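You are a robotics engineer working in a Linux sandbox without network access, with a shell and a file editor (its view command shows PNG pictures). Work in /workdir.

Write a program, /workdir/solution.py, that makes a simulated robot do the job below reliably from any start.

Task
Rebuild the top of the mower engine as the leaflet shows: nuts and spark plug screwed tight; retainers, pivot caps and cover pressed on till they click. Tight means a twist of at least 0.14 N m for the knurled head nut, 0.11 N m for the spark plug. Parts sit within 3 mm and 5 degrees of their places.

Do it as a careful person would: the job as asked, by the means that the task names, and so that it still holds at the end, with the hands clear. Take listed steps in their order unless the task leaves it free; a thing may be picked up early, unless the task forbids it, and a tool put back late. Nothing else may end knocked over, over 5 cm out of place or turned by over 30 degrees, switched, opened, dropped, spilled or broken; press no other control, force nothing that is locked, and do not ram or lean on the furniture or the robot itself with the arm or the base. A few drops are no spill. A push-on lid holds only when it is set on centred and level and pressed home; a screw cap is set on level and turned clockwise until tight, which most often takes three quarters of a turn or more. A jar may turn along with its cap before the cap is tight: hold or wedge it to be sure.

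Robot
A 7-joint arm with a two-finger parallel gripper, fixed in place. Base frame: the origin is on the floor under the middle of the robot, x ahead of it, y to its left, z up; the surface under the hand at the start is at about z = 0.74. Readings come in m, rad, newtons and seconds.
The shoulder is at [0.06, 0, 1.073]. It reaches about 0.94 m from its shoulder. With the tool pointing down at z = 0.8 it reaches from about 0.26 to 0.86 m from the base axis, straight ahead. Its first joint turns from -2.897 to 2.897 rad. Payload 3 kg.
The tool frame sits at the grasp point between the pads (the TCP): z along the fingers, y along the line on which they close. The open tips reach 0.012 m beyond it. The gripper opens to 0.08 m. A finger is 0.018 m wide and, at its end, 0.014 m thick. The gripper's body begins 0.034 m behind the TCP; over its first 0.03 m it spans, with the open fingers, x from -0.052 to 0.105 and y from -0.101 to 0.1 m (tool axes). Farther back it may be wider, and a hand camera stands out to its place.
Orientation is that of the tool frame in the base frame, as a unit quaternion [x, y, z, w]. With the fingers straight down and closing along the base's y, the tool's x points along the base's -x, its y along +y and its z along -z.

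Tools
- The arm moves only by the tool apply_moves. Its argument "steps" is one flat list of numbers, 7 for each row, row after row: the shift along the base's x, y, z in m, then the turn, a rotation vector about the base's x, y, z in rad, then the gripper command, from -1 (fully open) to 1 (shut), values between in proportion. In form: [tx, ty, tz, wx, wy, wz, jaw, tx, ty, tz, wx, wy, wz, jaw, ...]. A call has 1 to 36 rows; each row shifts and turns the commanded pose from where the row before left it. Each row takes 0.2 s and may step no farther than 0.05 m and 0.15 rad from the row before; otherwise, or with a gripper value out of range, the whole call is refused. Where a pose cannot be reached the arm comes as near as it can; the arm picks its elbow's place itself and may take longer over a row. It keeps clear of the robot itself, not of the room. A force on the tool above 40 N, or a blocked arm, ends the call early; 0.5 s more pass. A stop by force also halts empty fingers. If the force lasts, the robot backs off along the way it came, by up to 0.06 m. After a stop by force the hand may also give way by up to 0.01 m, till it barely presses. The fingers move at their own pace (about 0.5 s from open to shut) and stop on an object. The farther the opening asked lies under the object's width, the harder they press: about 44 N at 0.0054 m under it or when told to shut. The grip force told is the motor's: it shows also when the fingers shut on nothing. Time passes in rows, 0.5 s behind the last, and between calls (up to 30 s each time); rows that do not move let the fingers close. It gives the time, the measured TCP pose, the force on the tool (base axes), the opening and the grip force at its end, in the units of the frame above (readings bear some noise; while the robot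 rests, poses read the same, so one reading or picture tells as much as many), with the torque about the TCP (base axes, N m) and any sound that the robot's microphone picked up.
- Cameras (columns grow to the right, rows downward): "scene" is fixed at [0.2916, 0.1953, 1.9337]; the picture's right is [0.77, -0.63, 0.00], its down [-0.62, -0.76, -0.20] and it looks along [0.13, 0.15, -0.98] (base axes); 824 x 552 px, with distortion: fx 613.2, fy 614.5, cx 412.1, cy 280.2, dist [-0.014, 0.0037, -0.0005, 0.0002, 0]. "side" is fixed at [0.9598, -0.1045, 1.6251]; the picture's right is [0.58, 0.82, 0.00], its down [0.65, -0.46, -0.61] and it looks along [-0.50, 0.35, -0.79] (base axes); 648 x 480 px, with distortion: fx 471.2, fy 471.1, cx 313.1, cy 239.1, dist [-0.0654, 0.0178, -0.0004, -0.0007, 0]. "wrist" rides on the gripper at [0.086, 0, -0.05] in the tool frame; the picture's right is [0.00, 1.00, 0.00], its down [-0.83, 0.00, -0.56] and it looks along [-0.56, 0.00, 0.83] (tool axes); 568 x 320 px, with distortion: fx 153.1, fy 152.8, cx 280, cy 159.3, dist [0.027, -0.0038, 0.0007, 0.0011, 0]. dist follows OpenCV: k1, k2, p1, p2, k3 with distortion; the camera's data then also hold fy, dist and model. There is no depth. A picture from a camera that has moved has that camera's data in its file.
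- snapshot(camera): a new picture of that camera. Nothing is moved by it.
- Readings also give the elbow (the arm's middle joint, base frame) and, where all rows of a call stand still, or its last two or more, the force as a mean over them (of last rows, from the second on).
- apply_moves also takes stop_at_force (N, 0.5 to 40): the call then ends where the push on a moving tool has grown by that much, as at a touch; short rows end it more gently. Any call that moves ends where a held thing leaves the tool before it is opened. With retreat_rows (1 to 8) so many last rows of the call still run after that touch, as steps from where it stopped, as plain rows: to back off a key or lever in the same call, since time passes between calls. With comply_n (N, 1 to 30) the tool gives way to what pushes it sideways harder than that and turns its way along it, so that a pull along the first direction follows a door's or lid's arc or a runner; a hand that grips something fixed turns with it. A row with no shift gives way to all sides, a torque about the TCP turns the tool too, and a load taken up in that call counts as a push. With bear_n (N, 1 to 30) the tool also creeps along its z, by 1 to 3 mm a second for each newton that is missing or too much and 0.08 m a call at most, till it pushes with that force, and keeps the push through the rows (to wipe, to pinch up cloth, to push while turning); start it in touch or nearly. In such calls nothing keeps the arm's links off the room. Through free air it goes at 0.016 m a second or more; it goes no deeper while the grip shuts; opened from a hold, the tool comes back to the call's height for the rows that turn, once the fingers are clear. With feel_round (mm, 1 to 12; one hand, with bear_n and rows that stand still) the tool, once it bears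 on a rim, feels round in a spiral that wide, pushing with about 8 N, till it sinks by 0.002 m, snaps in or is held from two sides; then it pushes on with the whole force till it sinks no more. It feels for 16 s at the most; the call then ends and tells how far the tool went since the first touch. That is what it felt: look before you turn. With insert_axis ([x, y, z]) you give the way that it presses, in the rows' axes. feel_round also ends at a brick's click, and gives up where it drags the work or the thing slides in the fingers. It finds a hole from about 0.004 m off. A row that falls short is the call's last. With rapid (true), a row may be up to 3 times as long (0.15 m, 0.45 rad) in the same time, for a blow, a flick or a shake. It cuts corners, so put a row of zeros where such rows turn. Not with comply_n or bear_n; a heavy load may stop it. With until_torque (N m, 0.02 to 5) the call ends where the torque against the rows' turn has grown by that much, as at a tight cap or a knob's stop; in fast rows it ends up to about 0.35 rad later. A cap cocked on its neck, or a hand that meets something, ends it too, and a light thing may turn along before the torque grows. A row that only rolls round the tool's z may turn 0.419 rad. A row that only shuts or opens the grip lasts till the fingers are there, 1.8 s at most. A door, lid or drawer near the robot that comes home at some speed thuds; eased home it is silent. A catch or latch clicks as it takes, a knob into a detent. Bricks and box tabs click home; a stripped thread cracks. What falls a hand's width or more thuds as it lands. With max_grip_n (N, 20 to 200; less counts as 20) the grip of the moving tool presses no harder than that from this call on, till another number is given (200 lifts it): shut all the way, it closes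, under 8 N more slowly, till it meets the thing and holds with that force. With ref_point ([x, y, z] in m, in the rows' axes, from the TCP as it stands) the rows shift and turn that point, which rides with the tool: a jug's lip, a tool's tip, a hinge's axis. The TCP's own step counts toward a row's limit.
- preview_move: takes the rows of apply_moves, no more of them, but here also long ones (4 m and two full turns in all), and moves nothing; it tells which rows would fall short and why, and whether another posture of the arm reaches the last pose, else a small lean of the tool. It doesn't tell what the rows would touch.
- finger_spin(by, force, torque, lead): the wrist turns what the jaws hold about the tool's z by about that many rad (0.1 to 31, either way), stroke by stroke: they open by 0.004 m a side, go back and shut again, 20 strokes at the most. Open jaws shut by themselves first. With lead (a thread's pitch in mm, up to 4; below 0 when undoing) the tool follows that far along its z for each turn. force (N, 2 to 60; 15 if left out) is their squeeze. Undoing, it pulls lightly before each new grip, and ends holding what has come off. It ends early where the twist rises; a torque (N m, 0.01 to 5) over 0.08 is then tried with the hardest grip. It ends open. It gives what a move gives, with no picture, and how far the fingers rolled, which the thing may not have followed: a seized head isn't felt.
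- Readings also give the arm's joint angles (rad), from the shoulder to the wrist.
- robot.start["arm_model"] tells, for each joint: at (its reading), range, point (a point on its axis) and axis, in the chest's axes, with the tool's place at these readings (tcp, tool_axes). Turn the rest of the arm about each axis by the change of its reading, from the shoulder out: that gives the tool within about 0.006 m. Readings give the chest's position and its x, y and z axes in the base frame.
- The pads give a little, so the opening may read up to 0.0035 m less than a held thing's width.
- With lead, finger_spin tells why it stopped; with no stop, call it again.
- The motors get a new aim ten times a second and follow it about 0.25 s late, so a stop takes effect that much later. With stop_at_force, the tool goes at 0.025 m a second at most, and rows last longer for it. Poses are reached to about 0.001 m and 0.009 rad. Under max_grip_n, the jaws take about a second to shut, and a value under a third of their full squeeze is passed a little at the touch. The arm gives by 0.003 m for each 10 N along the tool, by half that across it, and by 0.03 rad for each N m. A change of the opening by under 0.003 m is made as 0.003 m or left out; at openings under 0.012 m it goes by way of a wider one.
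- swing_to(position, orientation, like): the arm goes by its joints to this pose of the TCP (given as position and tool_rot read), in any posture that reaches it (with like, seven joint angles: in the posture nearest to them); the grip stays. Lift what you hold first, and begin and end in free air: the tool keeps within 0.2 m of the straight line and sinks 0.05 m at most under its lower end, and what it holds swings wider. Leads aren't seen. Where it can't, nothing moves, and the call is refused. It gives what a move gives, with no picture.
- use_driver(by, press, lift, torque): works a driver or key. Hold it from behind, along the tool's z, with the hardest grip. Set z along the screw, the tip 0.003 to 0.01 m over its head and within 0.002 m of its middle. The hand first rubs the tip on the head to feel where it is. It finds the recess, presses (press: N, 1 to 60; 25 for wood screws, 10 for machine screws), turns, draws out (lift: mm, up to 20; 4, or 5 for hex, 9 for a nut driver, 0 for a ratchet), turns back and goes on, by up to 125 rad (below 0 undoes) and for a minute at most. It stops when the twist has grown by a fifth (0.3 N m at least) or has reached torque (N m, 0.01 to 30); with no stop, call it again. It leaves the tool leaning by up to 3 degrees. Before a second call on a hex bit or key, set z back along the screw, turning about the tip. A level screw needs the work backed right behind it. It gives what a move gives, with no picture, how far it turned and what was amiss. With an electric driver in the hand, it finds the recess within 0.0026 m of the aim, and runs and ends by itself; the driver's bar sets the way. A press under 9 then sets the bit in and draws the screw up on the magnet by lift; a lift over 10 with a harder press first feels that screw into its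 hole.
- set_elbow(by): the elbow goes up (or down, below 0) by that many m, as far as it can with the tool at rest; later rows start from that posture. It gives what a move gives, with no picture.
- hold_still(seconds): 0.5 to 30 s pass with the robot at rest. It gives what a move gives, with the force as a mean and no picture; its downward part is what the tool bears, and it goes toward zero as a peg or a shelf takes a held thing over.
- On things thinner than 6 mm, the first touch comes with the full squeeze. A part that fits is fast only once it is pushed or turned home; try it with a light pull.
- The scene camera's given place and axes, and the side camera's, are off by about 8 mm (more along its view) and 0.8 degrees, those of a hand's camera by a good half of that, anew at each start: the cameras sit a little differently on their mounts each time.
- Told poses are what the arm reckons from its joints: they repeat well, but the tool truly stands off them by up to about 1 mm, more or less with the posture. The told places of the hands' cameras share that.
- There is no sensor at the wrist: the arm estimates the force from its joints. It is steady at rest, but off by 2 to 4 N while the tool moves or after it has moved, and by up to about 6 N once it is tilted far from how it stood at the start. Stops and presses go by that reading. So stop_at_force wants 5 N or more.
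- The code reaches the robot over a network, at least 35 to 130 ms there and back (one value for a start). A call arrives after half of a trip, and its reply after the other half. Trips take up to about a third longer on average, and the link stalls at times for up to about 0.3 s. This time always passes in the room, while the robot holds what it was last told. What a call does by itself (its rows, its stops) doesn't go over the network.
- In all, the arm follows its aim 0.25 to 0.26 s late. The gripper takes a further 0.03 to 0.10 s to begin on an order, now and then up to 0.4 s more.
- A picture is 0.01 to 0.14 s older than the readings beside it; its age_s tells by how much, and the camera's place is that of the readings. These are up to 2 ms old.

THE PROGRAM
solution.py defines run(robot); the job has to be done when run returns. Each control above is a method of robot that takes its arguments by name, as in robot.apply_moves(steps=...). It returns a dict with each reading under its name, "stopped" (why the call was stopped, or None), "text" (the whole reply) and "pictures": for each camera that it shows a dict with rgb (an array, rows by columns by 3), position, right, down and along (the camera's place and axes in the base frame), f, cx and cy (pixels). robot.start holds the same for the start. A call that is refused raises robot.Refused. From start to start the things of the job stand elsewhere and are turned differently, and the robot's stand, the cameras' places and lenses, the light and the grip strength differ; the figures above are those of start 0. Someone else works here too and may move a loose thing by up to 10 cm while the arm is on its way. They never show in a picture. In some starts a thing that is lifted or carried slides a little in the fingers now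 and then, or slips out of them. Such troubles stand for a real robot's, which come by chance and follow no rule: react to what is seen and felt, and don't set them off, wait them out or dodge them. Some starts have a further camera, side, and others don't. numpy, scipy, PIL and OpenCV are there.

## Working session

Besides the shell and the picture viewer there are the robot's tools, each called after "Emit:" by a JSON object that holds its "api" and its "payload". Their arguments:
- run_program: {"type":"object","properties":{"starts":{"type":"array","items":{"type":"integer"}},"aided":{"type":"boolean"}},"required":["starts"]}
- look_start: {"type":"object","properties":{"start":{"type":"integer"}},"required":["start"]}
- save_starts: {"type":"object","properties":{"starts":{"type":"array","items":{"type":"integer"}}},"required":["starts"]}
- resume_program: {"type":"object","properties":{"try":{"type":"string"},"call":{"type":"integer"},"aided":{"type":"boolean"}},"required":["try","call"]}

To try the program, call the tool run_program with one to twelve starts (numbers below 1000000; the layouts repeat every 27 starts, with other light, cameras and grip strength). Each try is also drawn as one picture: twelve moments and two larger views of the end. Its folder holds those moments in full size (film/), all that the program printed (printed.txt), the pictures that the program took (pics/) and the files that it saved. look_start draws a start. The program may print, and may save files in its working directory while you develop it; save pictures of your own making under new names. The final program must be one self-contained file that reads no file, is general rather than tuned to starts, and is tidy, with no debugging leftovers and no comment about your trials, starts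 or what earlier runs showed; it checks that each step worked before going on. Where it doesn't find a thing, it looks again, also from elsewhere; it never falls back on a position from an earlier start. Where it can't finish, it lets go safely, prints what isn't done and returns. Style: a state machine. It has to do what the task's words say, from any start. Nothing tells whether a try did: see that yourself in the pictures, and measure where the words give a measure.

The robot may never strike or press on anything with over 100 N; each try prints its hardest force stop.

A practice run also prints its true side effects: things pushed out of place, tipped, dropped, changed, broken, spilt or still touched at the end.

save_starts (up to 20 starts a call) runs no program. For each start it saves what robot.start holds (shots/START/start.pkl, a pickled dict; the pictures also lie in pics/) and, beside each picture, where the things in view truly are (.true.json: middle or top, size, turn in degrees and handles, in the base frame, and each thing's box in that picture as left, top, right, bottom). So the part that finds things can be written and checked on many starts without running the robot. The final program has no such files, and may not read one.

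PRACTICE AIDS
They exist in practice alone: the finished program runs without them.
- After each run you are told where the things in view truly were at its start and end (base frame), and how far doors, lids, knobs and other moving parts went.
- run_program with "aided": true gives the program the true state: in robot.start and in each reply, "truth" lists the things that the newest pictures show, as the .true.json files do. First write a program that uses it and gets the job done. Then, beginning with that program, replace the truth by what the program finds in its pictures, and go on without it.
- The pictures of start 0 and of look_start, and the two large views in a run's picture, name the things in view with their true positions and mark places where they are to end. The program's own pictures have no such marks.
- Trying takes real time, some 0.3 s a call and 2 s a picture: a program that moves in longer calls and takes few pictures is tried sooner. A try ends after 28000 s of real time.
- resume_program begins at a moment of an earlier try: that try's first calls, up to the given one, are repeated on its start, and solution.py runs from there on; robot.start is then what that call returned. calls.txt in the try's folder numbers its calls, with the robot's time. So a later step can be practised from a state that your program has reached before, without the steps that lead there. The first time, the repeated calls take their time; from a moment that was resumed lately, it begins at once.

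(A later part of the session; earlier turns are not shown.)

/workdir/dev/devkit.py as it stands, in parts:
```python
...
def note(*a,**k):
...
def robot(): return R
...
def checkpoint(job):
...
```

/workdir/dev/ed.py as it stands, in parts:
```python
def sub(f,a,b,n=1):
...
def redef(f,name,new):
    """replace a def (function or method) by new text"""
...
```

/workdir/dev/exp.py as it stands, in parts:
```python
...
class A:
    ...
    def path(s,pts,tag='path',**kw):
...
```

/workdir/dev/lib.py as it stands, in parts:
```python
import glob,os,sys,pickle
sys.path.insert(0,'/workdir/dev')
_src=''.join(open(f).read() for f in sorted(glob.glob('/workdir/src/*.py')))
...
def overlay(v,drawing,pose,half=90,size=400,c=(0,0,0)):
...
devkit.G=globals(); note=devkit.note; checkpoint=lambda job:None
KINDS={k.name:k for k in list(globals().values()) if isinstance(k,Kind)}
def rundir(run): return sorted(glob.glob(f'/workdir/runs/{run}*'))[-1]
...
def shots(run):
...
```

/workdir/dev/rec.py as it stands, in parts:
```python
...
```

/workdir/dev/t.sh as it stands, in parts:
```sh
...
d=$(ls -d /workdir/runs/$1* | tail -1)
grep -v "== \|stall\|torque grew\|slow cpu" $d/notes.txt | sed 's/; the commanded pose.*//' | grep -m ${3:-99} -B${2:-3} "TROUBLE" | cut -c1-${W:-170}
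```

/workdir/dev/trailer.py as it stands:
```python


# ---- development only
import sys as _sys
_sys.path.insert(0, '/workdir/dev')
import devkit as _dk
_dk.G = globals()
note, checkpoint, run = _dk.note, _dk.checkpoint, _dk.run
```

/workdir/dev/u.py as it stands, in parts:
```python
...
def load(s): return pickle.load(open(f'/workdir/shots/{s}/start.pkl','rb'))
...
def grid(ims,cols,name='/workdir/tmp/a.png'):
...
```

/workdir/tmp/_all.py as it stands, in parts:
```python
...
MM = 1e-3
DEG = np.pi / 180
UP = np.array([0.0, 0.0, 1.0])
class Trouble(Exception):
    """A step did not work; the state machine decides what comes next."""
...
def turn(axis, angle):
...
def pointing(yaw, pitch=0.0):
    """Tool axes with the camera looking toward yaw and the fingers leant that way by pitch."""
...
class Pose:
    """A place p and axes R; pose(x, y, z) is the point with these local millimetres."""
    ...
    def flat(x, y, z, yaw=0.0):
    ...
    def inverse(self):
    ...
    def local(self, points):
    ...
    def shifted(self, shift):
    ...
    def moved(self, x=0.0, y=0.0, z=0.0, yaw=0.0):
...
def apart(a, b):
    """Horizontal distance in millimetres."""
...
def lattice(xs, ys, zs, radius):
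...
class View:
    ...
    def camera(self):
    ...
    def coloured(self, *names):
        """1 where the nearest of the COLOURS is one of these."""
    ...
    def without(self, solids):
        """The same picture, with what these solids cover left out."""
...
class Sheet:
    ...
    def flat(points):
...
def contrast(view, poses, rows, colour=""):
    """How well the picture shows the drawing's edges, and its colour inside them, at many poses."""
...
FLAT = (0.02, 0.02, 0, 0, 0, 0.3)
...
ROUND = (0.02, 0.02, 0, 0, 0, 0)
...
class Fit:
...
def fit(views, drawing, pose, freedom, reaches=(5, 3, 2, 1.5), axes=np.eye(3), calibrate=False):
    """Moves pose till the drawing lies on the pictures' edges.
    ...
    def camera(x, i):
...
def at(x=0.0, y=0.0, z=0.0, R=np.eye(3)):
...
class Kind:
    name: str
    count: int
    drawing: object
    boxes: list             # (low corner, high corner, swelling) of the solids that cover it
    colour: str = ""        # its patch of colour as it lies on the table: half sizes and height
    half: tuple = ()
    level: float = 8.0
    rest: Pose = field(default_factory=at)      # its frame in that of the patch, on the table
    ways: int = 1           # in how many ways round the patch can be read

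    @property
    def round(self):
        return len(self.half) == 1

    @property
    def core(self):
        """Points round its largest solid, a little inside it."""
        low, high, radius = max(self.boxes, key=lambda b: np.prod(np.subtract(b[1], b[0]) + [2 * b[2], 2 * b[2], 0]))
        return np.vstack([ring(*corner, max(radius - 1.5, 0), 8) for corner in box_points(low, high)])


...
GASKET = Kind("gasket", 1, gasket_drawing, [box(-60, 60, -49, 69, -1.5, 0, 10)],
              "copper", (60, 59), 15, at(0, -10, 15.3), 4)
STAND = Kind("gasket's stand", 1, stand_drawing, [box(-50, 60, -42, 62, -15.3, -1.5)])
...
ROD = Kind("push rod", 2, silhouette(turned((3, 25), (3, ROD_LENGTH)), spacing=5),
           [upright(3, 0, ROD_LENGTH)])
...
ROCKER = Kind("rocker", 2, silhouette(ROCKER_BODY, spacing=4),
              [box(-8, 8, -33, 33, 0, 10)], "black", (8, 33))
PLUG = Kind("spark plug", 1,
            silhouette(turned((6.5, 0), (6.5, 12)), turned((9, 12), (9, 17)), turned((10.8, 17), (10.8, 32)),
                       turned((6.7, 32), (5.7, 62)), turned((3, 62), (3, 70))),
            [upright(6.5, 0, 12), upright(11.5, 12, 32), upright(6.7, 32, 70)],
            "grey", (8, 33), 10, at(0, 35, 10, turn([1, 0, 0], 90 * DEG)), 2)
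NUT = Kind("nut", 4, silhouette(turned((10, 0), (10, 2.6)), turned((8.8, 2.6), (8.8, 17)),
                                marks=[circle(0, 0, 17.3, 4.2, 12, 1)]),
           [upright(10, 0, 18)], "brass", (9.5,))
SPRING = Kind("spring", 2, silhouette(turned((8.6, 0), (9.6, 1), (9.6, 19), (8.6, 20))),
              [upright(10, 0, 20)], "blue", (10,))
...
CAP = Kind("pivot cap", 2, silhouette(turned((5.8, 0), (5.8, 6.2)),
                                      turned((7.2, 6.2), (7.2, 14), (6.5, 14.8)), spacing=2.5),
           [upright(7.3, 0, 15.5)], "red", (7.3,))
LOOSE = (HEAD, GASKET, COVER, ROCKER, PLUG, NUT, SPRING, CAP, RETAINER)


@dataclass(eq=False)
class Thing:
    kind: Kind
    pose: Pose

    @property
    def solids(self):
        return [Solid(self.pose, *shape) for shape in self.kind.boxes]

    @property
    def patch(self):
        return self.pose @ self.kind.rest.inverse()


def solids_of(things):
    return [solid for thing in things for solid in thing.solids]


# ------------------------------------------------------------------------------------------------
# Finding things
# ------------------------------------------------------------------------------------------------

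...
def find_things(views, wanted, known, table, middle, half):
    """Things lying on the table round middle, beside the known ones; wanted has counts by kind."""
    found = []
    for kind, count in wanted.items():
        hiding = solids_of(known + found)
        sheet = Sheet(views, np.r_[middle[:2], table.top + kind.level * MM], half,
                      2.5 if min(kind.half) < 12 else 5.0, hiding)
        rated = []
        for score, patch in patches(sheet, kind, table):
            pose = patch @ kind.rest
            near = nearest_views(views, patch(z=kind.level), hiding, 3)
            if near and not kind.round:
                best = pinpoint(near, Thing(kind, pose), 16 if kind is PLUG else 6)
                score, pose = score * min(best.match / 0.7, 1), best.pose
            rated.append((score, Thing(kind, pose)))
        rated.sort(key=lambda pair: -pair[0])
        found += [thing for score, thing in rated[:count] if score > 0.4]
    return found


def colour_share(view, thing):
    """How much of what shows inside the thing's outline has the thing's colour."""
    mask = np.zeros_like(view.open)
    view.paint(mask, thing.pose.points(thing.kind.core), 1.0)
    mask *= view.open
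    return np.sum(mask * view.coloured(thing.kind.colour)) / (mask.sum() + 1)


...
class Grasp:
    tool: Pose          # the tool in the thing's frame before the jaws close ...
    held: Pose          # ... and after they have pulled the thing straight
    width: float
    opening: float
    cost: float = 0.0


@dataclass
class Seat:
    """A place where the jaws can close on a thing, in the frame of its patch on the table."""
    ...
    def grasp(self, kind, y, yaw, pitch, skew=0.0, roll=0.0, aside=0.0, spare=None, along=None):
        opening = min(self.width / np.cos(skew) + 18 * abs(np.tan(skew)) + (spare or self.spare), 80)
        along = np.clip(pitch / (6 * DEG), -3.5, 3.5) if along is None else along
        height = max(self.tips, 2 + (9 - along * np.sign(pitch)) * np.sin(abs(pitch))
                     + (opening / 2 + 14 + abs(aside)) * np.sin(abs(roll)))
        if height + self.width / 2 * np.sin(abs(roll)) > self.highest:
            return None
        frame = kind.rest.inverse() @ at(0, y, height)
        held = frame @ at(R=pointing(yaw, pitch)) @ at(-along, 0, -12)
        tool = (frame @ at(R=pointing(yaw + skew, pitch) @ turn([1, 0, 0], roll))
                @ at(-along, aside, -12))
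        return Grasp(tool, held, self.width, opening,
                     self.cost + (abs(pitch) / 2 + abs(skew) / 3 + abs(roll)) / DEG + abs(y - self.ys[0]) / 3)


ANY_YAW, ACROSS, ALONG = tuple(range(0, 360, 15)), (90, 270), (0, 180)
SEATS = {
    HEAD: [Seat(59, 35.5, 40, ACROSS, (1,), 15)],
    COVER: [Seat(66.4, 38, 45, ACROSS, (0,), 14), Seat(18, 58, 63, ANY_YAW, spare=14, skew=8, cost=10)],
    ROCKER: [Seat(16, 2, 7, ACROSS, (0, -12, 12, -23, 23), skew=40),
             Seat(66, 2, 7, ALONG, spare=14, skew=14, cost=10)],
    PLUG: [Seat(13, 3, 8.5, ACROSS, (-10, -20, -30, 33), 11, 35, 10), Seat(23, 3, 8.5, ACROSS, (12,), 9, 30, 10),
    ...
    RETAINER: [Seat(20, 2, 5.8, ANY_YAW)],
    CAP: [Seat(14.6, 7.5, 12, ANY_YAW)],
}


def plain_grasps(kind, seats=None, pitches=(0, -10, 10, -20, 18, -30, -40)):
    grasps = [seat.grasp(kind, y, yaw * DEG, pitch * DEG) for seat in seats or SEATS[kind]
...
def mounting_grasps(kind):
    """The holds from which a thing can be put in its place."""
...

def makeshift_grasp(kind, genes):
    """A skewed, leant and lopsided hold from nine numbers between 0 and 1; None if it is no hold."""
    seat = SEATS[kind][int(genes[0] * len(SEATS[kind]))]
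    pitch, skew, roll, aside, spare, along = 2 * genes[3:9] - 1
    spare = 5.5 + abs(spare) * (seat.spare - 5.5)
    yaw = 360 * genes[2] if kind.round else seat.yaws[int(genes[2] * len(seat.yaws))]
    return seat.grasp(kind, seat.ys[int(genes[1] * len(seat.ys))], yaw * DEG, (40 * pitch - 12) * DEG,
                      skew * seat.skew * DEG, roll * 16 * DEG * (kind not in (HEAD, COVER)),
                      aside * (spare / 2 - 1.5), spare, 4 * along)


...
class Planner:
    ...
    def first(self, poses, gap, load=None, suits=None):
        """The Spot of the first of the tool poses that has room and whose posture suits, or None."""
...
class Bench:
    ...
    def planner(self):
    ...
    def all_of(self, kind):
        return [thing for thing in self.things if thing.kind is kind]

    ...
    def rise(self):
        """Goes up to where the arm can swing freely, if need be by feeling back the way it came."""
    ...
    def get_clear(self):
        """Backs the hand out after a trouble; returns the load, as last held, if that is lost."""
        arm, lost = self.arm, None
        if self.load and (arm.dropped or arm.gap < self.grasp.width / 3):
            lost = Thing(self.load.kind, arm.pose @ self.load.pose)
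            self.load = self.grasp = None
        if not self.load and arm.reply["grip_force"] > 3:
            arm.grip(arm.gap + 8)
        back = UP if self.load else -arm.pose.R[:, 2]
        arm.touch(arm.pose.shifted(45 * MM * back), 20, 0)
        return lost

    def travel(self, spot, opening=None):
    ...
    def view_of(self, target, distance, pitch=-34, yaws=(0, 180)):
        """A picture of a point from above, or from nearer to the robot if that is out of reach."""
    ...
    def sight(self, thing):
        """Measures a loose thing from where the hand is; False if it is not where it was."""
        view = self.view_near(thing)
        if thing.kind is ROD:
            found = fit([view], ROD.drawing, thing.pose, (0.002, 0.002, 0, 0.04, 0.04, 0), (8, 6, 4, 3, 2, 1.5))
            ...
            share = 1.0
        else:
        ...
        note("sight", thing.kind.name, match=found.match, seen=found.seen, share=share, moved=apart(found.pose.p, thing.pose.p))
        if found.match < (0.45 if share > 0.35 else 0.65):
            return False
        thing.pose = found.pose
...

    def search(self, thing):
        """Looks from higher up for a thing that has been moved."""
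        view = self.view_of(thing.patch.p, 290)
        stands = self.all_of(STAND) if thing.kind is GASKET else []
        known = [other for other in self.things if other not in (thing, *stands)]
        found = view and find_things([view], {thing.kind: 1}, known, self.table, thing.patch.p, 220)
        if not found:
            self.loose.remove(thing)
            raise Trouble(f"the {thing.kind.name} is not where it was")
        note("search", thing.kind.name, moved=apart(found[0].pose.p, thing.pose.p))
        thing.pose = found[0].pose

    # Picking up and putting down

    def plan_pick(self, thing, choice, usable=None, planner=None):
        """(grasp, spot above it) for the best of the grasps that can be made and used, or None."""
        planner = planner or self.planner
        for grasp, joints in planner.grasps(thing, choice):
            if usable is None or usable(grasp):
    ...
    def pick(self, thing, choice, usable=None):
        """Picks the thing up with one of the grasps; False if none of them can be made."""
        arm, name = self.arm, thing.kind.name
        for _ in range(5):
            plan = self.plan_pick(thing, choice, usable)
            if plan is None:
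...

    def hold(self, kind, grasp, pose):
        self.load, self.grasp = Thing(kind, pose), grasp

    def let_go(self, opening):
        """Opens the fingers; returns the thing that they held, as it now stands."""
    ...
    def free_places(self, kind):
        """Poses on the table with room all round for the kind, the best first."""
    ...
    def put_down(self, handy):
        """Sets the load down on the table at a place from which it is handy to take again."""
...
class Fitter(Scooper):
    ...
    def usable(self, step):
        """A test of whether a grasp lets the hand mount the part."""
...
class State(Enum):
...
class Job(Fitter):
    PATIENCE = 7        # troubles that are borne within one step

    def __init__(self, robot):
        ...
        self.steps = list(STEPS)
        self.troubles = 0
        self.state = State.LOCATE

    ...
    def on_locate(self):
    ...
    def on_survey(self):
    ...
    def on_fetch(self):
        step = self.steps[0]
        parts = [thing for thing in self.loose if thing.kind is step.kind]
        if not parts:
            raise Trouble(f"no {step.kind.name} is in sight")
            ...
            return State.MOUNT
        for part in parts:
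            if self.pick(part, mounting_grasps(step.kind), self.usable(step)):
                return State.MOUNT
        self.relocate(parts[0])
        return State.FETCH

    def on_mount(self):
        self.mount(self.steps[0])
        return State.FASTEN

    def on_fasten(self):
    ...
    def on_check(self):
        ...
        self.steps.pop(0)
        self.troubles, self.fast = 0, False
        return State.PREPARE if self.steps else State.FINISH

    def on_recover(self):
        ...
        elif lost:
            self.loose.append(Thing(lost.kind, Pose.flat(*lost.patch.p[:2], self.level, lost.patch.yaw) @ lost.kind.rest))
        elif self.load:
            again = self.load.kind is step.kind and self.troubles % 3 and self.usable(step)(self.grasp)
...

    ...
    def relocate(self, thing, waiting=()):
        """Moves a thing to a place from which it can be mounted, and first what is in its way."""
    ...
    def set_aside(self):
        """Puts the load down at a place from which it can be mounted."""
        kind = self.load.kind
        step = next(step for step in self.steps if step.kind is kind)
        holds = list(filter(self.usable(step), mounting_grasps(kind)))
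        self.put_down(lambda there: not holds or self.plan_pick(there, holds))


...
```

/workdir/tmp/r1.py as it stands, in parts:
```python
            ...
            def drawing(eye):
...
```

View /workdir/tmp/a.png

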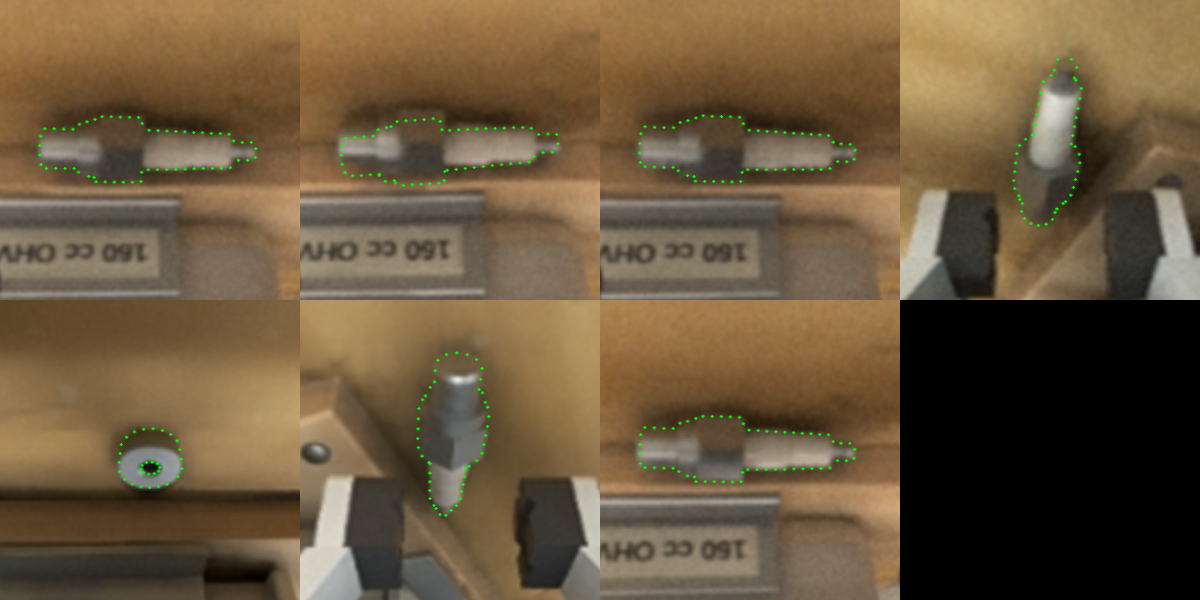

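```bash
cd /workdir && cp -r src tmp/src_052 && cat > tmp/e.py <<'E'
import sys; sys.path.insert(0,'/workdir/dev')
from ed import *
sub('e','''    ways: int = 1           # in how many ways round the patch can be read

    @property
    def round(self):
        return len(self.half) == 1
''','''    ways: int = 1           # in how many ways round the patch can be read
    righted: "Kind" = None  # if it has fallen over: what it is once it is tipped up by a quarter turn

    @property
    def round(self):
        return len(self.half) == 1

    @property
    def proper(self):
        return self.righted.proper if self.righted else self
''')
sub('e','''RETAINER)


@dataclass(eq=False)
class Thing:''','''RETAINER)


def lying(kind, half, height, middle, tilt=90, yaw=0):
    """The kind on its side, with its top toward the patch's -y."""
    R = turn([1, 0, 0], tilt * DEG) @ turn(UP, yaw * DEG)
    return replace(kind, half=half, rest=at(z=height, R=R) @ at(z=-middle), righted=kind)


def upside_down(kind, height):
    """The lying kind, tipped over once more."""
    R = turn([1, 0, 0], 180 * DEG) @ turn(UP, 90 * DEG * (not kind.proper.round))
    return replace(kind, half=kind.proper.half[::-1], rest=at(z=height, R=R), righted=kind)


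LYING_NUT = lying(NUT, (9, 9), 9.4, 9, 94)
LYING_CAP = lying(CAP, (7, 7.5), 7.2, 8.5)
LYING_ROCKER = lying(ROCKER, (33, 5), 8, 5, yaw=90)
FALLEN = (LYING_NUT, LYING_CAP, LYING_ROCKER, lying(SPRING, (9.6, 10), 9.6, 10),
          upside_down(LYING_NUT, 17.3), upside_down(LYING_CAP, 14.8), upside_down(LYING_ROCKER, 9))


@dataclass(eq=False)
class Thing:''')
sub('f','''    return np.sum(mask * view.coloured(thing.kind.colour)) / (mask.sum() + 1)''',
'''    colours = ("grey", "black") if thing.kind is PLUG else (thing.kind.colour,)
    return np.sum(mask * view.coloured(*colours)) / (mask.sum() + 1)''')
redef('f','pinpoint','''
def pinpoint(views, thing, reach=8, ways=None):
    """The best fit of the thing's drawing within reach (mm) of where it is thought to be."""
    kind, ways, fits = thing.kind, ways or thing.kind.ways, []
    small = min(kind.half) < 12
    shifts = lattice(*[np.arange(-reach, reach + 1, 1.0 if kind.round else 2.0)] * 2, (0,), 0)[:, :3]
    slews = np.arange(-reach - 4, reach + 5, 4) * DEG if small and not kind.round else [0]
    for way in range(ways):
        patch = thing.patch.moved(yaw=2 * np.pi * way / ways)
        slewed = [patch.moved(yaw=slew) @ kind.rest for slew in slews]
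        poses = [pose.shifted(shift * MM) for pose in slewed for shift in shifts]
        score = sum(contrast(view, poses, kind.drawing((patch @ kind.rest).local(view.camera.p)), kind.colour)
                    for view in views)
        found = fit(views, kind.drawing, poses[np.argmax(score)], ROUND if kind.round else FLAT,
                    (3, 2, 1.5) if small else (6, 4, 3, 2, 1.5))
        fits.append((found.match + score.max() / len(views), found))
    return max(fits, key=lambda pair: pair[0])[1]


def recognise(views, thing):
    """(kind, pose) that tell whether the thing stands as it should, or how it has fallen."""
    proper, rated = thing.kind.proper, []
    for kind in [proper] + [kind for kind in FALLEN if kind.proper is proper]:
        found = pinpoint(views, Thing(kind, thing.patch @ kind.rest), 12, 1 if kind.round else 12)
        note("form", kind.name, tilt=kind.rest.tilt / DEG, match=found.match, seen=found.seen)
        rated.append((found.match + 0.06 * (kind is proper), kind, found.pose))
    return max(rated, key=lambda entry: entry[0])[1:]
''')
sub('h','''    cost: float = 0.0

    def grasp(''','''    cost: float = 0.0
    floor: float = 0.0  # height of what lies under the finger tips

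    def grasp(''')
sub('h','''        height = max(self.tips, 2 + (9 -''','''        height = max(self.tips, self.floor + 2 + (9 -''')
sub('h','''Seat(59, 35.5, 40, ACROSS, (1,), 15)]''','''Seat(59, 35.5, 40, ACROSS, (1,), 15, floor=33.7)]''')
sub('h','''Seat(18, 58, 63, ANY_YAW, spare=14, skew=8, cost=10)]''','''Seat(18, 58, 63, ANY_YAW, (0,), 14, 8, 10, 55)]''')
sub('h','''    CAP: [Seat(14.6, 7.5, 12, ANY_YAW)],
}
''','''    CAP: [Seat(14.6, 7.5, 12, ANY_YAW)],
}
SEATS |= {kind: [Seat(2 * kind.half[0], 3, 8, ANY_YAW if kind.round else ACROSS, spare=12, skew=10),
                 Seat(2 * kind.half[-1], 3, 8, ALONG, spare=12, skew=10, cost=10)] for kind in FALLEN}
''')
sub('h','''def makeshift_grasp(kind, genes):''','''def tipping_grasps(kind):
    """The holds from which a fallen thing can be tipped so far that it falls into its next rest."""
    held = kind.righted.rest.inverse() @ at(0, 0, 18, pointing(270 * DEG, 25 * DEG))
    width, ahead = 2 * kind.half[0], 4 if kind.proper.round and not kind.round else 2
    yaws = ANY_YAW if kind.round else ACROSS if kind.righted.righted else (270,)
    return [Grasp(kind.rest.inverse() @ at(z=16.5).moved(yaw=yaw * DEG) @ at(ahead, R=pointing(0, pitch * DEG)),
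                  held, width, min(width + 12, 80), pitch + 42) for yaw in yaws for pitch in (-42, -37)]


def makeshift_grasp(kind, genes):''')
sub('i','''        return [thing for thing in self.things if thing.kind is kind]''','''        return [thing for thing in self.things if thing.kind.proper is kind]''')
sub('i','''        if not self.load and arm.reply["grip_force"] > 3:''','''        if not self.load and (arm.reply["grip_force"] > 3 or arm.opening < arm.gap - 2):''')
sub('i','''        if found.match < (0.45 if share > 0.35 else 0.65):
            return False''','''        topples = any(kind.proper is thing.kind.proper for kind in FALLEN)
        if found.match < (0.65 if share < 0.35 else 0.56 if topples else 0.45):
            return False''')
redef('i','search','''
    def search(self, thing):
        """Looks from higher up for a thing that has been moved, and from close by how it lies."""
        view, proper = self.view_of(thing.patch.p, 290), thing.kind.proper
        stands = self.all_of(STAND) if proper is GASKET else []
        known = [other for other in self.things if other not in (thing, *stands)]
        found = view and find_things([view], {proper: 1}, known, self.table, thing.patch.p, 220)
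        if not found:
            self.loose.remove(thing)
            raise Trouble(f"the {proper.name} is not where it was")
        note("search", thing.kind.name, moved=apart(found[0].pose.p, thing.pose.p))
        thing.kind, thing.pose = proper, found[0].pose
        if any(kind.proper is proper for kind in FALLEN):
            views = [self.view_of(thing.patch(z=8), 140, -5, yaws)
                     for yaws in ((0, 180, 30, -30, 150, -150), (90, -90, 60, -60, 120, -120))]
            others = solids_of(other for other in known if other in self.loose and other.kind is not ROD)
            thing.kind, thing.pose = recognise([one.without(others) for one in views if one] or [view], thing)
''')
sub('i','''        arm, name = self.arm, thing.kind.name
        for _ in range(5):
            plan =''','''        arm, kind, name = self.arm, thing.kind, thing.kind.name
        for _ in range(5):
            if thing.kind is not kind:
                raise Trouble(f"the {name} does not lie as it did")
            plan =''')
sub('i','''    def hold(self, kind, grasp, pose):''','''    def tip_up(self, thing):
        """Tips a fallen thing up by a quarter turn; False if it cannot be taken as it lies."""
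        kind = thing.kind
        if not self.pick(thing, tipping_grasps(kind)):
            return False
        self.load.kind = kind.righted
        self.rise()
        thing = self.put_down(lambda there: True)
        self.search(thing)
        if thing.kind is kind:
            raise Trouble(f"the {kind.name} has fallen back")
        return True

    def hold(self, kind, grasp, pose):''')
sub('k','''        parts = [thing for thing in self.loose if thing.kind is step.kind]
''','''        parts = [thing for thing in self.loose if thing.kind.proper is step.kind]
''')
sub('k','''        for part in parts:
            if self.pick(part, mounting_grasps(step.kind), self.usable(step)):
                return State.MOUNT
        self.relocate(parts[0])
        return State.FETCH
''','''        for part in parts:
            if part.kind is step.kind and self.pick(part, mounting_grasps(step.kind), self.usable(step)):
                return State.MOUNT
        self.detours += 1
        if self.detours > self.PATIENCE:
            raise Trouble(f"there is no way to take the {step.kind.name} to its place")
        if not (parts[0].kind.righted and self.tip_up(parts[0])):
            self.relocate(parts[0])
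        return State.FETCH
''')
sub('k','''        self.troubles = 0
        self.state''','''        self.troubles = self.detours = 0
        self.state''')
sub('k','''        self.troubles, self.fast = 0, False''','''        self.troubles, self.detours, self.fast = 0, 0, False''')
sub('k','''    PATIENCE = 7 ''','''    detours = 0  # DEVONLY
    PATIENCE = 9 ''')
sub('k','''            self.loose.append(Thing(lost.kind, Pose.flat(*lost.patch.p[:2], self.level, lost.patch.yaw) @ lost.kind.rest))
''','''            lost.pose = Pose.flat(*lost.patch.p[:2], self.level, lost.patch.yaw) @ lost.kind.rest
            self.loose.append(lost)
            self.search(lost)
''')
sub('k','''        step = next(step for step in self.steps if step.kind is kind)
        holds = list(filter(self.usable(step), mounting_grasps(kind)))
''','''        step = next(step for step in self.steps if step.kind is kind.proper)
        holds = tipping_grasps(kind) if kind.righted else list(filter(self.usable(step), mounting_grasps(kind)))
''')
E
python tmp/e.py && sed -i 's/def kindn(name): .*/def kindn(name,tilt=0): return next(v for v in list(G.values())+list(G["FALLEN"]) if isinstance(v,G["Kind"]) and v.name==name and (round(v.rest.tilt,1) if v.righted else 0)==tilt)/; s/if isinstance(o,G\[.Kind.\]): return kindn,(o.name,)/if isinstance(o,G["Kind"]): return kindn,(o.name,round(o.rest.tilt,1) if o.righted else 0)/' dev/devkit.py && sed -i 's/if isinstance(k,Kind)}/if isinstance(k,Kind) and not k.righted}/' dev/lib.py && cat dev/build.py && cat > tmp/v.py <<'E'
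import sys; sys.path.insert(0,'/workdir/dev')
from lib import *
import time
V=shots('052_start18')
for ks in ((43,),(41,52),(41,43),(42,),(40,)):
    vs=[V[k] for k in ks]; v=vs[0]; t=[t for t in v.truth if 'nut' in t['name']]
    p=min(t,key=lambda t:np.linalg.norm(np.array(t['centre'])-v.hand.p))
    t0=time.time(); k,pose=recognise(vs,Thing(NUT,Pose(np.r_[p['centre'][:2],v.deck.p[2]-.16]+[.003,-.004,0])))
    print(ks,k.rest.tilt,pose(z=9),p['centre'],pose.R[:,2].round(2),time.time()-t0)
E
python tmp/v.py
```

```text
import glob,sys,re
src=''.join(open(f).read() for f in sorted(glob.glob('/workdir/src/*.py')))
if 'final' in sys.argv:
    src=re.sub(r'^ *(note|checkpoint)\(.*\n','',src,flags=re.M)
else: src+=open('/workdir/dev/trailer.py').read()
compile(src,'solution.py','exec')
open('/workdir/solution.py','w').write(src); print(len(src.split('\n')),'lines')
form nut tilt=0.00 match=0.24 seen=1.00
form nut tilt=94.0 match=0.82 seen=1.00
form nut tilt=180.0 match=0.53 seen=1.00
(43,) 1.6406094968746698 [ 0.61771946 -0.49368367  0.7496    ] [0.619, -0.493, 0.749] [-0.86  0.51 -0.07] 0.5241413116455078
form nut tilt=0.00 match=0.24 seen=1.00
form nut tilt=94.0 match=0.78 seen=1.00
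form nut tilt=180.0 match=0.38 seen=1.00
(41, 52) 1.6406094968746698 [ 0.61758341 -0.49328397  0.7496    ] [0.619, -0.493, 0.749] [-0.85  0.53 -0.07] 0.9659605026245117
form nut tilt=0.00 match=0.34 seen=1.00
form nut tilt=94.0 match=0.77 seen=1.00
form nut tilt=180.0 match=0.45 seen=1.00
(41, 43) 1.6406094968746698 [ 0.61763351 -0.49344375  0.7496    ] [0.619, -0.493, 0.749] [-0.86  0.51 -0.07] 0.8583977222442627
form nut tilt=0.00 match=0.53 seen=1.00
form nut tilt=94.0 match=0.58 seen=1.00
form nut tilt=180.0 match=0.65 seen=1.00
(42,) 3.141592653589793 [ 0.62135056 -0.48878377  0.7485    ] [0.619, -0.493, 0.749] [ 0. -0. -1.] 0.5071637630462646
form nut tilt=0.00 match=0.95 seen=1.00
form nut tilt=94.0 match=0.67 seen=1.00
form nut tilt=180.0 match=0.41 seen=1.00
(40,) 0.0 [ 0.64200987 -0.51075336  0.7492    ] [0.642, -0.51, 0.749] [0. 0. 1.] 0.5285217761993408
```

```bash
cd /workdir && cat > tmp/e.py <<'E'
import sys; sys.path.insert(0,'/workdir/dev')
from ed import *
sub('i','''            thing.kind, thing.pose = recognise([one.without(others) for one in views if one] or [view], thing)
''','''            if any(views):
                thing.kind, thing.pose = recognise([one.without(others) for one in views if one], thing)
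''')
sub('/workdir/dev/build.py','''    src=re.sub(r'^ *(note|checkpoint)\\(.*\\n','',src,flags=re.M)
''','''    src=re.sub(r'^ *(note|checkpoint)\\(.*\\n','',src,flags=re.M)
    src=re.sub(r'^.*# DEVONLY\\n','',src,flags=re.M)
''')
E
python tmp/e.py && cat > tmp/hook.py <<'E'
job.on_locate(); job.on_survey()
dice=np.random.default_rng(int(abs(job.deck.p[0])*1e5))
def tell(t):
    tr=job.arm.robot.r.snapshot(camera='wrist').get('truth') or []
    tr=[x for x in tr if apart(np.array(x['centre']),t.patch.p)<25]
    note('TRUTH',t.kind.name,'seen tilt %.0f'%(t.kind.rest.tilt/DEG),[(x['name'],x.get('tilt'),round(apart(np.array(x['centre']),t.patch.p),1)) for x in tr])
for kind,wrong in ((NUT,0),(CAP,0),(SPRING,0),(ROCKER,0),(NUT,1),(CAP,1)):
  try:
    checkpoint(job)
    seats=SEATS[kind][1:] if kind is ROCKER else None
    for thing in [t for t in job.loose if t.kind is kind]:
        if job.pick(thing,plain_grasps(kind,seats,(18,))): break
    else: note('NOPICK',kind.name); continue
    job.rise()
    for poses in job.free_places(kind):
        spot=job.planner.first([Pose(p.p+UP*.065,pointing(p.yaw,-60*DEG)) for p in poses],40,job.load)
        if spot: break
    job.travel(spot)
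    lost=job.let_go(min(job.arm.gap+14,80)); job.rise()
    lost.pose=Pose.flat(*lost.patch.p[:2],job.level,lost.patch.yaw)@lost.kind.rest
    job.loose.append(lost); job.search(lost); tell(lost)
    if wrong and lost.kind.righted and not lost.kind.round:
        keep=tipping_grasps
        def tipping_grasps(k): 
            return [replace(g,tool=k.rest.inverse()@at(R=turn(UP,np.pi))@k.rest@g.tool) for g in keep(k)]
        try:
            if not job.tip_up(lost): note('NO WRONG')
        finally: tipping_grasps=keep
        lost=job.loose[-1]; tell(lost)
    for _ in range(5):
        if not lost.kind.righted: break
        try:
            if not job.tip_up(lost): job.relocate(lost)
        except Trouble as e:
            note('TROUBLE',e); job.get_clear()
            if job.load: job.set_aside()
        lost=job.loose[-1]; tell(lost)
  except Trouble as e:
    note('TROUBLE',e); job.get_clear()
    if job.load: job.put_down(lambda t:True)
job.rise()
job.state=State.DONE
E
python dev/build.py
```

```text
2515 lines
```

Emit:
{"api": "run_program", "payload": {"starts": [3,6,9,14], "aided": true}}

```text
start 3: the program ran to its end; ended at 545 s after 299 calls; force stops 0; side effects: none; picture: runs/053_start3/film.png
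truly, at the start (base frame, m): copper head gasket middle [0.325, 0.631, 0.755], turned -38.0 degrees; cylinder head middle [0.169, 0.53, 0.78], turned 110.0 degrees; push rod middle [0.677, 0.316, 0.808], turned -46.0 degrees; valve spring middle [0.6, 0.103, 0.75], turned 57.0 degrees; rocker arm middle [0.244, 0.834, 0.745], turned 172.0 degrees; push rod middle [0.712, 0.277, 0.808], turned -46.0 degrees; valve spring middle [0.673, 0.481, 0.75], turned -108.0 degrees; rocker arm middle [0.407, 0.706, 0.745], turned 1.0 degrees; knurled head nut middle [0.539, 0.266, 0.749], turned -26.0 degrees; knurled head nut middle [0.514, 0.223, 0.749], turned 132.0 degrees; knurled head nut middle [0.703, -0.018, 0.749], turned 86.0 degrees; knurled head nut middle [0.553, 0.21, 0.749], turned 41.0 degrees; spark plug middle [0.45, 0.205, 0.75], turned -124.0 degrees; spring retainer middle [0.557, 0.576, 0.744], turned 118.0 degrees; spring retainer middle [0.755, 0.442, 0.744], turned 97.0 degrees; red pivot cap middle [0.589, 0.148, 0.748], turned 51.0 degrees
truly, at the end (base frame, m): copper head gasket middle [0.325, 0.631, 0.755], turned -38.0 degrees; cylinder head middle [0.169, 0.53, 0.78], turned 110.0 degrees; push rod middle [0.677, 0.316, 0.808], turned -46.0 degrees; valve spring middle [0.6, 0.103, 0.75], turned 57.0 degrees; rocker arm middle [0.244, 0.834, 0.745], turned 172.0 degrees; push rod middle [0.712, 0.277, 0.808], turned -46.0 degrees; valve spring middle [0.27, 0.407, 0.75], turned 115.0 degrees; rocker arm middle [0.407, 0.706, 0.745], turned 1.0 degrees; knurled head nut middle [0.651, 0.142, 0.749], turned 118.0 degrees; knurled head nut middle [0.514, 0.223, 0.749], turned 132.0 degrees; knurled head nut middle [0.741, 0.001, 0.749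], turned 170.0 degrees; knurled head nut middle [0.553, 0.21, 0.749], turned 41.0 degrees; spark plug middle [0.45, 0.205, 0.75], turned -124.0 degrees; spring retainer middle [0.557, 0.576, 0.744], turned 118.0 degrees; spring retainer middle [0.755, 0.442, 0.744], turned 97.0 degrees; red pivot cap middle [0.712, 0.071, 0.748], turned -66.0 degrees

start 6: the program ran to its end; ended at 643 s after 328 calls; force stops 0; side effects: none; picture: runs/053_start6/film.png
truly, at the start (base frame, m): copper head gasket middle [0.329, 0.614, 0.755], turned -34.0 degrees; cylinder head middle [0.197, 0.425, 0.78], turned -32.0 degrees; push rod middle [0.647, 0.196, 0.808], turned -44.0 degrees; valve spring middle [0.435, 0.099, 0.75], turned -81.0 degrees; rocker arm middle [0.155, 0.689, 0.745], turned -90.0 degrees; push rod middle [0.684, 0.158, 0.808], turned -44.0 degrees; valve spring middle [0.548, 0.044, 0.75], turned 44.0 degrees; rocker arm middle [0.277, 0.733, 0.745], turned 162.0 degrees; knurled head nut middle [0.502, 0.188, 0.749], turned 104.0 degrees; knurled head nut middle [0.406, 0.135, 0.749], turned 35.0 degrees; knurled head nut middle [0.722, 0.443, 0.749], turned -24.0 degrees; knurled head nut middle [0.369, 0.223, 0.749], turned -122.0 degrees; spark plug middle [0.72, -0.004, 0.75], turned 170.0 degrees; spring retainer middle [0.606, -0.013, 0.744], turned -123.0 degrees; spring retainer middle [0.765, 0.109, 0.744], turned 137.0 degrees; red pivot cap middle [0.575, 0.384, 0.748], turned -142.0 degrees
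truly, at the end (base frame, m): copper head gasket middle [0.329, 0.614, 0.755], turned -34.0 degrees; cylinder head middle [0.197, 0.425, 0.78], turned -32.0 degrees; push rod middle [0.647, 0.196, 0.808], turned -44.0 degrees; valve spring middle [0.576, 0.484, 0.75], turned -159.0 degrees; rocker arm middle [0.204, 0.659, 0.745], turned -9.0 degrees; push rod middle [0.684, 0.158, 0.808], turned -44.0 degrees; valve spring middle [0.548, 0.044, 0.75], turned 44.0 degrees; rocker arm middle [0.277, 0.733, 0.745], turned 162.0 degrees; knurled head nut middle [0.674, 0.385, 0.749], turned -65.0 degrees; knurled head nut middle [0.406, 0.135, 0.749], turned 35.0 degrees; knurled head nut middle [0.726, -0.109, 0.749], turned 55.0 degrees; knurled head nut middle [0.369, 0.223, 0.749], turned -122.0 degrees; spark plug middle [0.72, -0.004, 0.75], turned 170.0 degrees; spring retainer middle [0.606, -0.013, 0.744], turned -123.0 degrees; spring retainer middle [0.765, 0.109, 0.744], turned 137.0 degrees; red pivot cap middle [-0.106, 0.644, 0.748], turned 112.0 degrees

start 9: the program ran to its end; ended at 741 s after 366 calls; force stops 0; side effects: none; picture: runs/053_start9/film.png
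truly, at the start (base frame, m): copper head gasket middle [0.533, 0.176, 0.755], turned -79.0 degrees; cylinder head middle [0.364, 0.159, 0.78], turned -87.0 degrees; push rod middle [0.546, -0.356, 0.808], turned -89.0 degrees; valve spring middle [0.485, -0.241, 0.75], turned -3.0 degrees; rocker arm middle [0.649, 0.096, 0.745], turned -96.0 degrees; push rod middle [0.546, -0.409, 0.808], turned -89.0 degrees; valve spring middle [0.389, -0.338, 0.75], turned 164.0 degrees; rocker arm middle [0.583, 0.465, 0.745], turned 134.0 degrees; knurled head nut middle [0.339, -0.302, 0.749], turned -1.0 degrees; knurled head nut middle [0.36, -0.153, 0.749], turned -87.0 degrees; knurled head nut middle [0.4, -0.421, 0.749], turned 173.0 degrees; knurled head nut middle [0.361, -0.473, 0.749], turned -94.0 degrees; spark plug middle [0.426, -0.294, 0.75], turned 140.0 degrees; spring retainer middle [0.645, -0.373, 0.744], turned 100.0 degrees; spring retainer middle [0.463, -0.428, 0.744], turned -1.0 degrees; red pivot cap middle [0.343, -0.072, 0.748], turned -42.0 degrees
truly, at the end (base frame, m): copper head gasket middle [0.533, 0.176, 0.755], turned -79.0 degrees; cylinder head middle [0.364, 0.159, 0.78], turned -87.0 degrees; push rod middle [0.546, -0.356, 0.808], turned -89.0 degrees; valve spring middle [0.346, -0.59, 0.75], turned -177.0 degrees; rocker arm middle [0.649, 0.096, 0.745], turned -96.0 degrees; push rod middle [0.546, -0.409, 0.808], turned -89.0 degrees; valve spring middle [0.389, -0.338, 0.75], turned 164.0 degrees; rocker arm middle [0.571, 0.413, 0.745], turned 40.0 degrees; knurled head nut middle [0.339, -0.302, 0.749], turned -1.0 degrees; knurled head nut middle [0.724, -0.198, 0.749], turned -72.0 degrees; knurled head nut middle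 [0.424, -0.557, 0.749], turned 11.0 degrees; knurled head nut middle [0.361, -0.473, 0.749], turned -94.0 degrees; spark plug middle [0.426, -0.294, 0.75], turned 140.0 degrees; spring retainer middle [0.645, -0.373, 0.744], turned 100.0 degrees; spring retainer middle [0.463, -0.428, 0.744], turned -1.0 degrees; red pivot cap middle [0.343, -0.072, 0.748], turned -42.0 degrees

start 14: the program ran to its end; ended at 675 s after 346 calls; force stops 0; side effects: none; picture: runs/053_start14/film.png
truly, at the start (base frame, m): copper head gasket middle [0.362, 0.642, 0.755], turned -51.0 degrees; cylinder head middle [0.196, 0.55, 0.78], turned -101.0 degrees; push rod middle [0.698, 0.239, 0.808], turned -52.0 degrees; valve spring middle [0.582, 0.303, 0.75], turned 174.0 degrees; rocker arm middle [0.147, 0.755, 0.745], turned -154.0 degrees; push rod middle [0.729, 0.197, 0.808], turned -52.0 degrees; valve spring middle [0.829, 0.155, 0.75], turned -177.0 degrees; rocker arm middle [0.237, 0.753, 0.745], turned -96.0 degrees; knurled head nut middle [0.547, 0.199, 0.749], turned 156.0 degrees; knurled head nut middle [0.586, 0.093, 0.749], turned 91.0 degrees; knurled head nut middle [0.577, 0.154, 0.749], turned -144.0 degrees; knurled head nut middle [0.591, 0.232, 0.749], turned -25.0 degrees; spark plug middle [0.511, 0.127, 0.75], turned -65.0 degrees; spring retainer middle [0.838, 0.257, 0.744], turned 70.0 degrees; spring retainer middle [0.829, 0.343, 0.744], turned 171.0 degrees; red pivot cap middle [0.361, 0.365, 0.748], turned -65.0 degrees
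truly, at the end (base frame, m): copper head gasket middle [0.362, 0.642, 0.755], turned -51.0 degrees; cylinder head middle [0.196, 0.55, 0.78], turned -101.0 degrees; push rod middle [0.698, 0.239, 0.808], turned -52.0 degrees; valve spring middle [0.582, 0.303, 0.75], turned 174.0 degrees; rocker arm middle [0.147, 0.755, 0.745], turned -154.0 degrees; push rod middle [0.729, 0.197, 0.808], turned -52.0 degrees; valve spring middle [0.446, 0.231, 0.75], turned 141.0 degrees; rocker arm middle [0.833, 0.021, 0.745], turned -30.0 degrees; knurled head nut middle [0.547, 0.199, 0.749], turned 156.0 degrees; knurled head nut middle [0.586, 0.093, 0.749], turned 91.0 degrees; knurled head nut middle [0.634, 0.134, 0.749], turned -82.0 degrees; knurled head nut middle [0.69, 0.031, 0.749], turned 158.0 degrees; spark plug middle [0.511, 0.127, 0.75], turned -65.0 degrees; spring retainer middle [0.838, 0.257, 0.744], turned 70.0 degrees; spring retainer middle [0.829, 0.343, 0.744], turned 171.0 degrees; red pivot cap middle [0.271, 0.41, 0.748], turned -15.0 degrees
```

```bash
cd /workdir; for s in 3 6 9 14; do echo "== $s"; grep -E "form|TRUTH|TROUBLE|NO|grip|reloc" runs/053_start$s/notes.txt | sed 's/ seen=1.00//; s/^\[[0-9]* //; s/ t[0-9]*\]//' | awk '/form/{printf "%s %s|",$(NF-1),$NF; next}{print}' | sed 's/tilt=//g; s/match=//g; s/knurled head //; s/ force=.*//' | cut -c1-170; done
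```

```text
== 3
v15 grip nut gap=16.0
0.00 0.43|94.0 0.49|180.0 0.39|v18 TRUTH nut seen tilt 94 [('nut', 93, 2.2)]
v18 relocate nut at=(363.0,-69.7,-150.0)
0.00 0.47|94.0 0.49|180.0 0.43|v22 TROUBLE the nut does not lie as it did
v22 TRUTH nut seen tilt 0 [('nut', 93, 1.9)]
v23 grip pivot cap gap=13.6
0.00 0.40|90.0 1.00|180.0 0.41|v26 TRUTH pivot cap seen tilt 90 [('red pivot cap', 87, 1.6)]
v27 grip pivot cap gap=13.6
0.00 1.00|90.0 0.52|180.0 0.68|v30 TRUTH pivot cap seen tilt 0 [('red pivot cap', 0, 1.3)]
v31 grip spring gap=19.6
0.00 0.54|90.0 0.90|v34 TRUTH spring seen tilt 90 [('valve spring', 90, 1.2)]
v34 relocate spring at=(-120.2,-160.4,-150.4)
v35 grip spring gap=18.2
v35 TRUTH spring seen tilt 90 [('valve spring', 90, 1.9)]
v36 grip spring gap=18.4
0.00 0.98|90.0 0.59|v39 TRUTH spring seen tilt 0 [('valve spring', 180, 1.3)]
v39 NOPICK rocker
v40 grip nut gap=17.0
0.00 0.93|94.0 0.51|180.0 0.47|v43 TRUTH nut seen tilt 0 [('nut', 0, 1.4)]
v44 grip pivot cap gap=13.6
0.00 0.34|90.0 1.00|180.0 0.41|v47 TRUTH pivot cap seen tilt 90 []
v47 NO WRONG
v47 TRUTH pivot cap seen tilt 90 []
v48 grip pivot cap gap=13.6
0.00 1.00|90.0 0.50|180.0 0.54|v51 TRUTH pivot cap seen tilt 0 []
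== 6
v15 grip nut gap=16.3
0.00 0.81|94.0 0.59|180.0 0.45|v18 TRUTH nut seen tilt 0 [('nut', 0, 0.8)]
v19 grip pivot cap gap=13.3
v19 TROUBLE the arm finds no way to swing
v20 grip spring gap=19.2
0.00 0.40|90.0 0.96|v23 TRUTH spring seen tilt 90 [('valve spring', 90, 0.4)]
v23 relocate spring at=(64.4,221.2,-150.4)
v24 grip spring gap=18.1
v24 TRUTH spring seen tilt 90 [('valve spring', 90, 0.3)]
v25 grip spring gap=18.5
0.00 1.00|90.0 0.57|v28 TRUTH spring seen tilt 0 [('valve spring', 0, 1.3)]
v29 grip rocker gap=65.1
0.00 0.89|90.0 0.51|180.0 0.58|v32 TRUTH rocker seen tilt 0 [('rocker arm', 0, 0.5)]
v33 grip nut gap=16.3
0.00 0.36|94.0 0.68|180.0 0.37|v36 TRUTH nut seen tilt 94 [('nut', 93, 0.9)]
v36 NO WRONG
v36 TRUTH nut seen tilt 94 [('nut', 93, 0.9)]
v36 relocate nut at=(190.2,181.2,-150.0)
v37 grip nut gap=17.8
v37 TRUTH nut seen tilt 94 [('nut', 93, 0.3)]
v38 grip nut gap=17.4
0.00 0.80|94.0 0.48|180.0 0.36|v41 TRUTH nut seen tilt 0 [('nut', 0, 1.3)]
v42 grip pivot cap gap=13.3
0.00 0.43|90.0 0.94|180.0 0.45|v45 TRUTH pivot cap seen tilt 90 []
v45 NO WRONG
v45 TRUTH pivot cap seen tilt 90 []
v46 grip pivot cap gap=13.3
0.00 1.00|90.0 0.52|180.0 0.70|v49 TRUTH pivot cap seen tilt 0 []
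== 9
v15 grip nut gap=16.0
0.00 0.87|94.0 0.47|180.0 0.43|v18 TRUTH nut seen tilt 0 [('nut', 0, 0.8)]
v19 grip pivot cap gap=13.5
0.00 0.68|90.0 0.49|180.0 0.93|v22 TRUTH pivot cap seen tilt 180 []
v23 grip pivot cap gap=13.5
0.00 0.48|90.0 1.00|180.0 0.51|v26 TRUTH pivot cap seen tilt 90 []
v26 relocate pivot cap at=(27.0,213.4,-152.8)
v27 grip pivot cap gap=13.5
v27 TRUTH pivot cap seen tilt 90 []
v28 grip pivot cap gap=13.3
0.00 0.98|90.0 0.57|180.0 0.64|v31 TRUTH pivot cap seen tilt 0 []
v32 grip spring gap=18.2
0.00 0.45|90.0 0.92|v35 TRUTH spring seen tilt 90 [('valve spring', 90, 0.8)]
v36 grip spring gap=18.4
0.00 1.00|90.0 0.55|v39 TRUTH spring seen tilt 0 [('valve spring', 180, 1.1)]
v40 grip rocker gap=65.0
0.00 0.49|90.0 0.83|180.0 0.39|v43 TRUTH rocker seen tilt 90 [('rocker arm', 90, 0.9)]
v44 grip rocker gap=65.2
0.00 0.89|90.0 0.55|180.0 0.59|v47 TRUTH rocker seen tilt 0 [('rocker arm', 0, 0.6)]
v48 grip nut gap=16.9
0.00 0.92|94.0 0.57|180.0 0.46|v51 TRUTH nut seen tilt 0 [('nut', 0, 1.5)]
v52 grip pivot cap gap=13.9
0.00 0.61|90.0 0.98|180.0 0.52|v55 TRUTH pivot cap seen tilt 90 []
v55 NO WRONG
v55 TRUTH pivot cap seen tilt 90 []
v56 grip pivot cap gap=13.3
0.00 0.98|90.0 0.59|180.0 0.63|v59 TRUTH pivot cap seen tilt 0 []
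== 14
v15 grip nut gap=16.2
0.00 0.41|94.0 0.72|180.0 0.29|v18 TRUTH nut seen tilt 94 [('nut', 93, 0.7)]
v19 grip nut gap=17.4
0.00 0.83|94.0 0.51|180.0 0.43|v22 TRUTH nut seen tilt 0 [('nut', 0, 1.0)]
v23 grip pivot cap gap=13.7
0.00 0.47|90.0 1.00|180.0 0.34|v26 TRUTH pivot cap seen tilt 90 []
v27 grip pivot cap gap=13.7
0.00 1.00|90.0 0.55|180.0 0.70|v30 TRUTH pivot cap seen tilt 0 []
v31 grip spring gap=19.1
0.00 1.00|90.0 0.45|v34 TRUTH spring seen tilt 0 [('valve spring', 180, 0.5)]
v35 grip rocker gap=65.0
0.00 0.93|90.0 0.50|180.0 0.60|v38 TRUTH rocker seen tilt 0 [('rocker arm', 0, 0.2)]
v39 grip nut gap=16.9
0.00 0.49|94.0 0.51|180.0 0.41|v42 TRUTH nut seen tilt 0 [('nut', 93, 1.6)]
v43 grip pivot cap gap=13.3
0.00 0.80|90.0 0.57|180.0 0.89|v46 TRUTH pivot cap seen tilt 180 [('red pivot cap', 180, 0.7)]
v47 grip pivot cap gap=13.5
0.00 0.44|90.0 0.96|180.0 0.50|v50 TRUTH pivot cap seen tilt 90 [('red pivot cap', 87, 1.9)]
v50 relocate pivot cap at=(-94.3,-157.4,-152.8)
v51 grip pivot cap gap=14.9
v51 TRUTH pivot cap seen tilt 90 [('red pivot cap', 87, 1.0)]
v52 grip pivot cap gap=13.7
0.00 1.00|90.0 0.53|180.0 0.74|v55 TRUTH pivot cap seen tilt 0 [('red pivot cap', 0, 1.1)]
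```

```bash
cd /workdir && cat > tmp/v.py <<'E'
import sys; sys.path.insert(0,'/workdir/dev')
from lib import *
ims=[]
for run,ks in (('053_start3',(17,18)),('053_start3',(21,22)),('053_start14',(41,42)),('053_start6',(35,36))):
    V=shots(run); vs=[V[k] for k in ks]; v=vs[0]; t=[t for t in v.truth if 'nut' in t['name'] and t.get('tilt',0)>45][0]
    th=Thing(NUT,Pose(np.r_[t['centre'][:2],v.deck.p[2]-.16]))
    f=pinpoint(vs,Thing(LYING_NUT,th.patch@LYING_NUT.rest),12,12); print(f.match,t)
    for v in vs: ims+=[overlay(v,None,f.pose,22,280,(0,0,9)),overlay(v,NUT.drawing,f.pose,22,280,(0,0,9))]
grid(ims,4)
E
python tmp/v.py
```

```text
0.5945945945945946 {'name': 'knurled head nut', 'centre': [0.651, 0.142, 0.749], 'size': [0.02, 0.02, 0.018], 'yaw': 118.0, 'tilt': 93, 'foot_top_z': [0.735, 0.762]}
0.581081081081081 {'name': 'knurled head nut', 'centre': [0.651, 0.142, 0.749], 'size': [0.02, 0.02, 0.018], 'yaw': 118.0, 'tilt': 93, 'foot_top_z': [0.735, 0.762]}
0.5405405405405406 {'name': 'knurled head nut', 'centre': [0.634, 0.134, 0.749], 'size': [0.02, 0.02, 0.018], 'yaw': -82.0, 'tilt': 93, 'foot_top_z': [0.735, 0.762]}
0.6486486486486487 {'name': 'knurled head nut', 'centre': [0.679, 0.348, 0.749], 'size': [0.02, 0.02, 0.018], 'yaw': -1.0, 'tilt': 93, 'foot_top_z': [0.735, 0.762]}
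```

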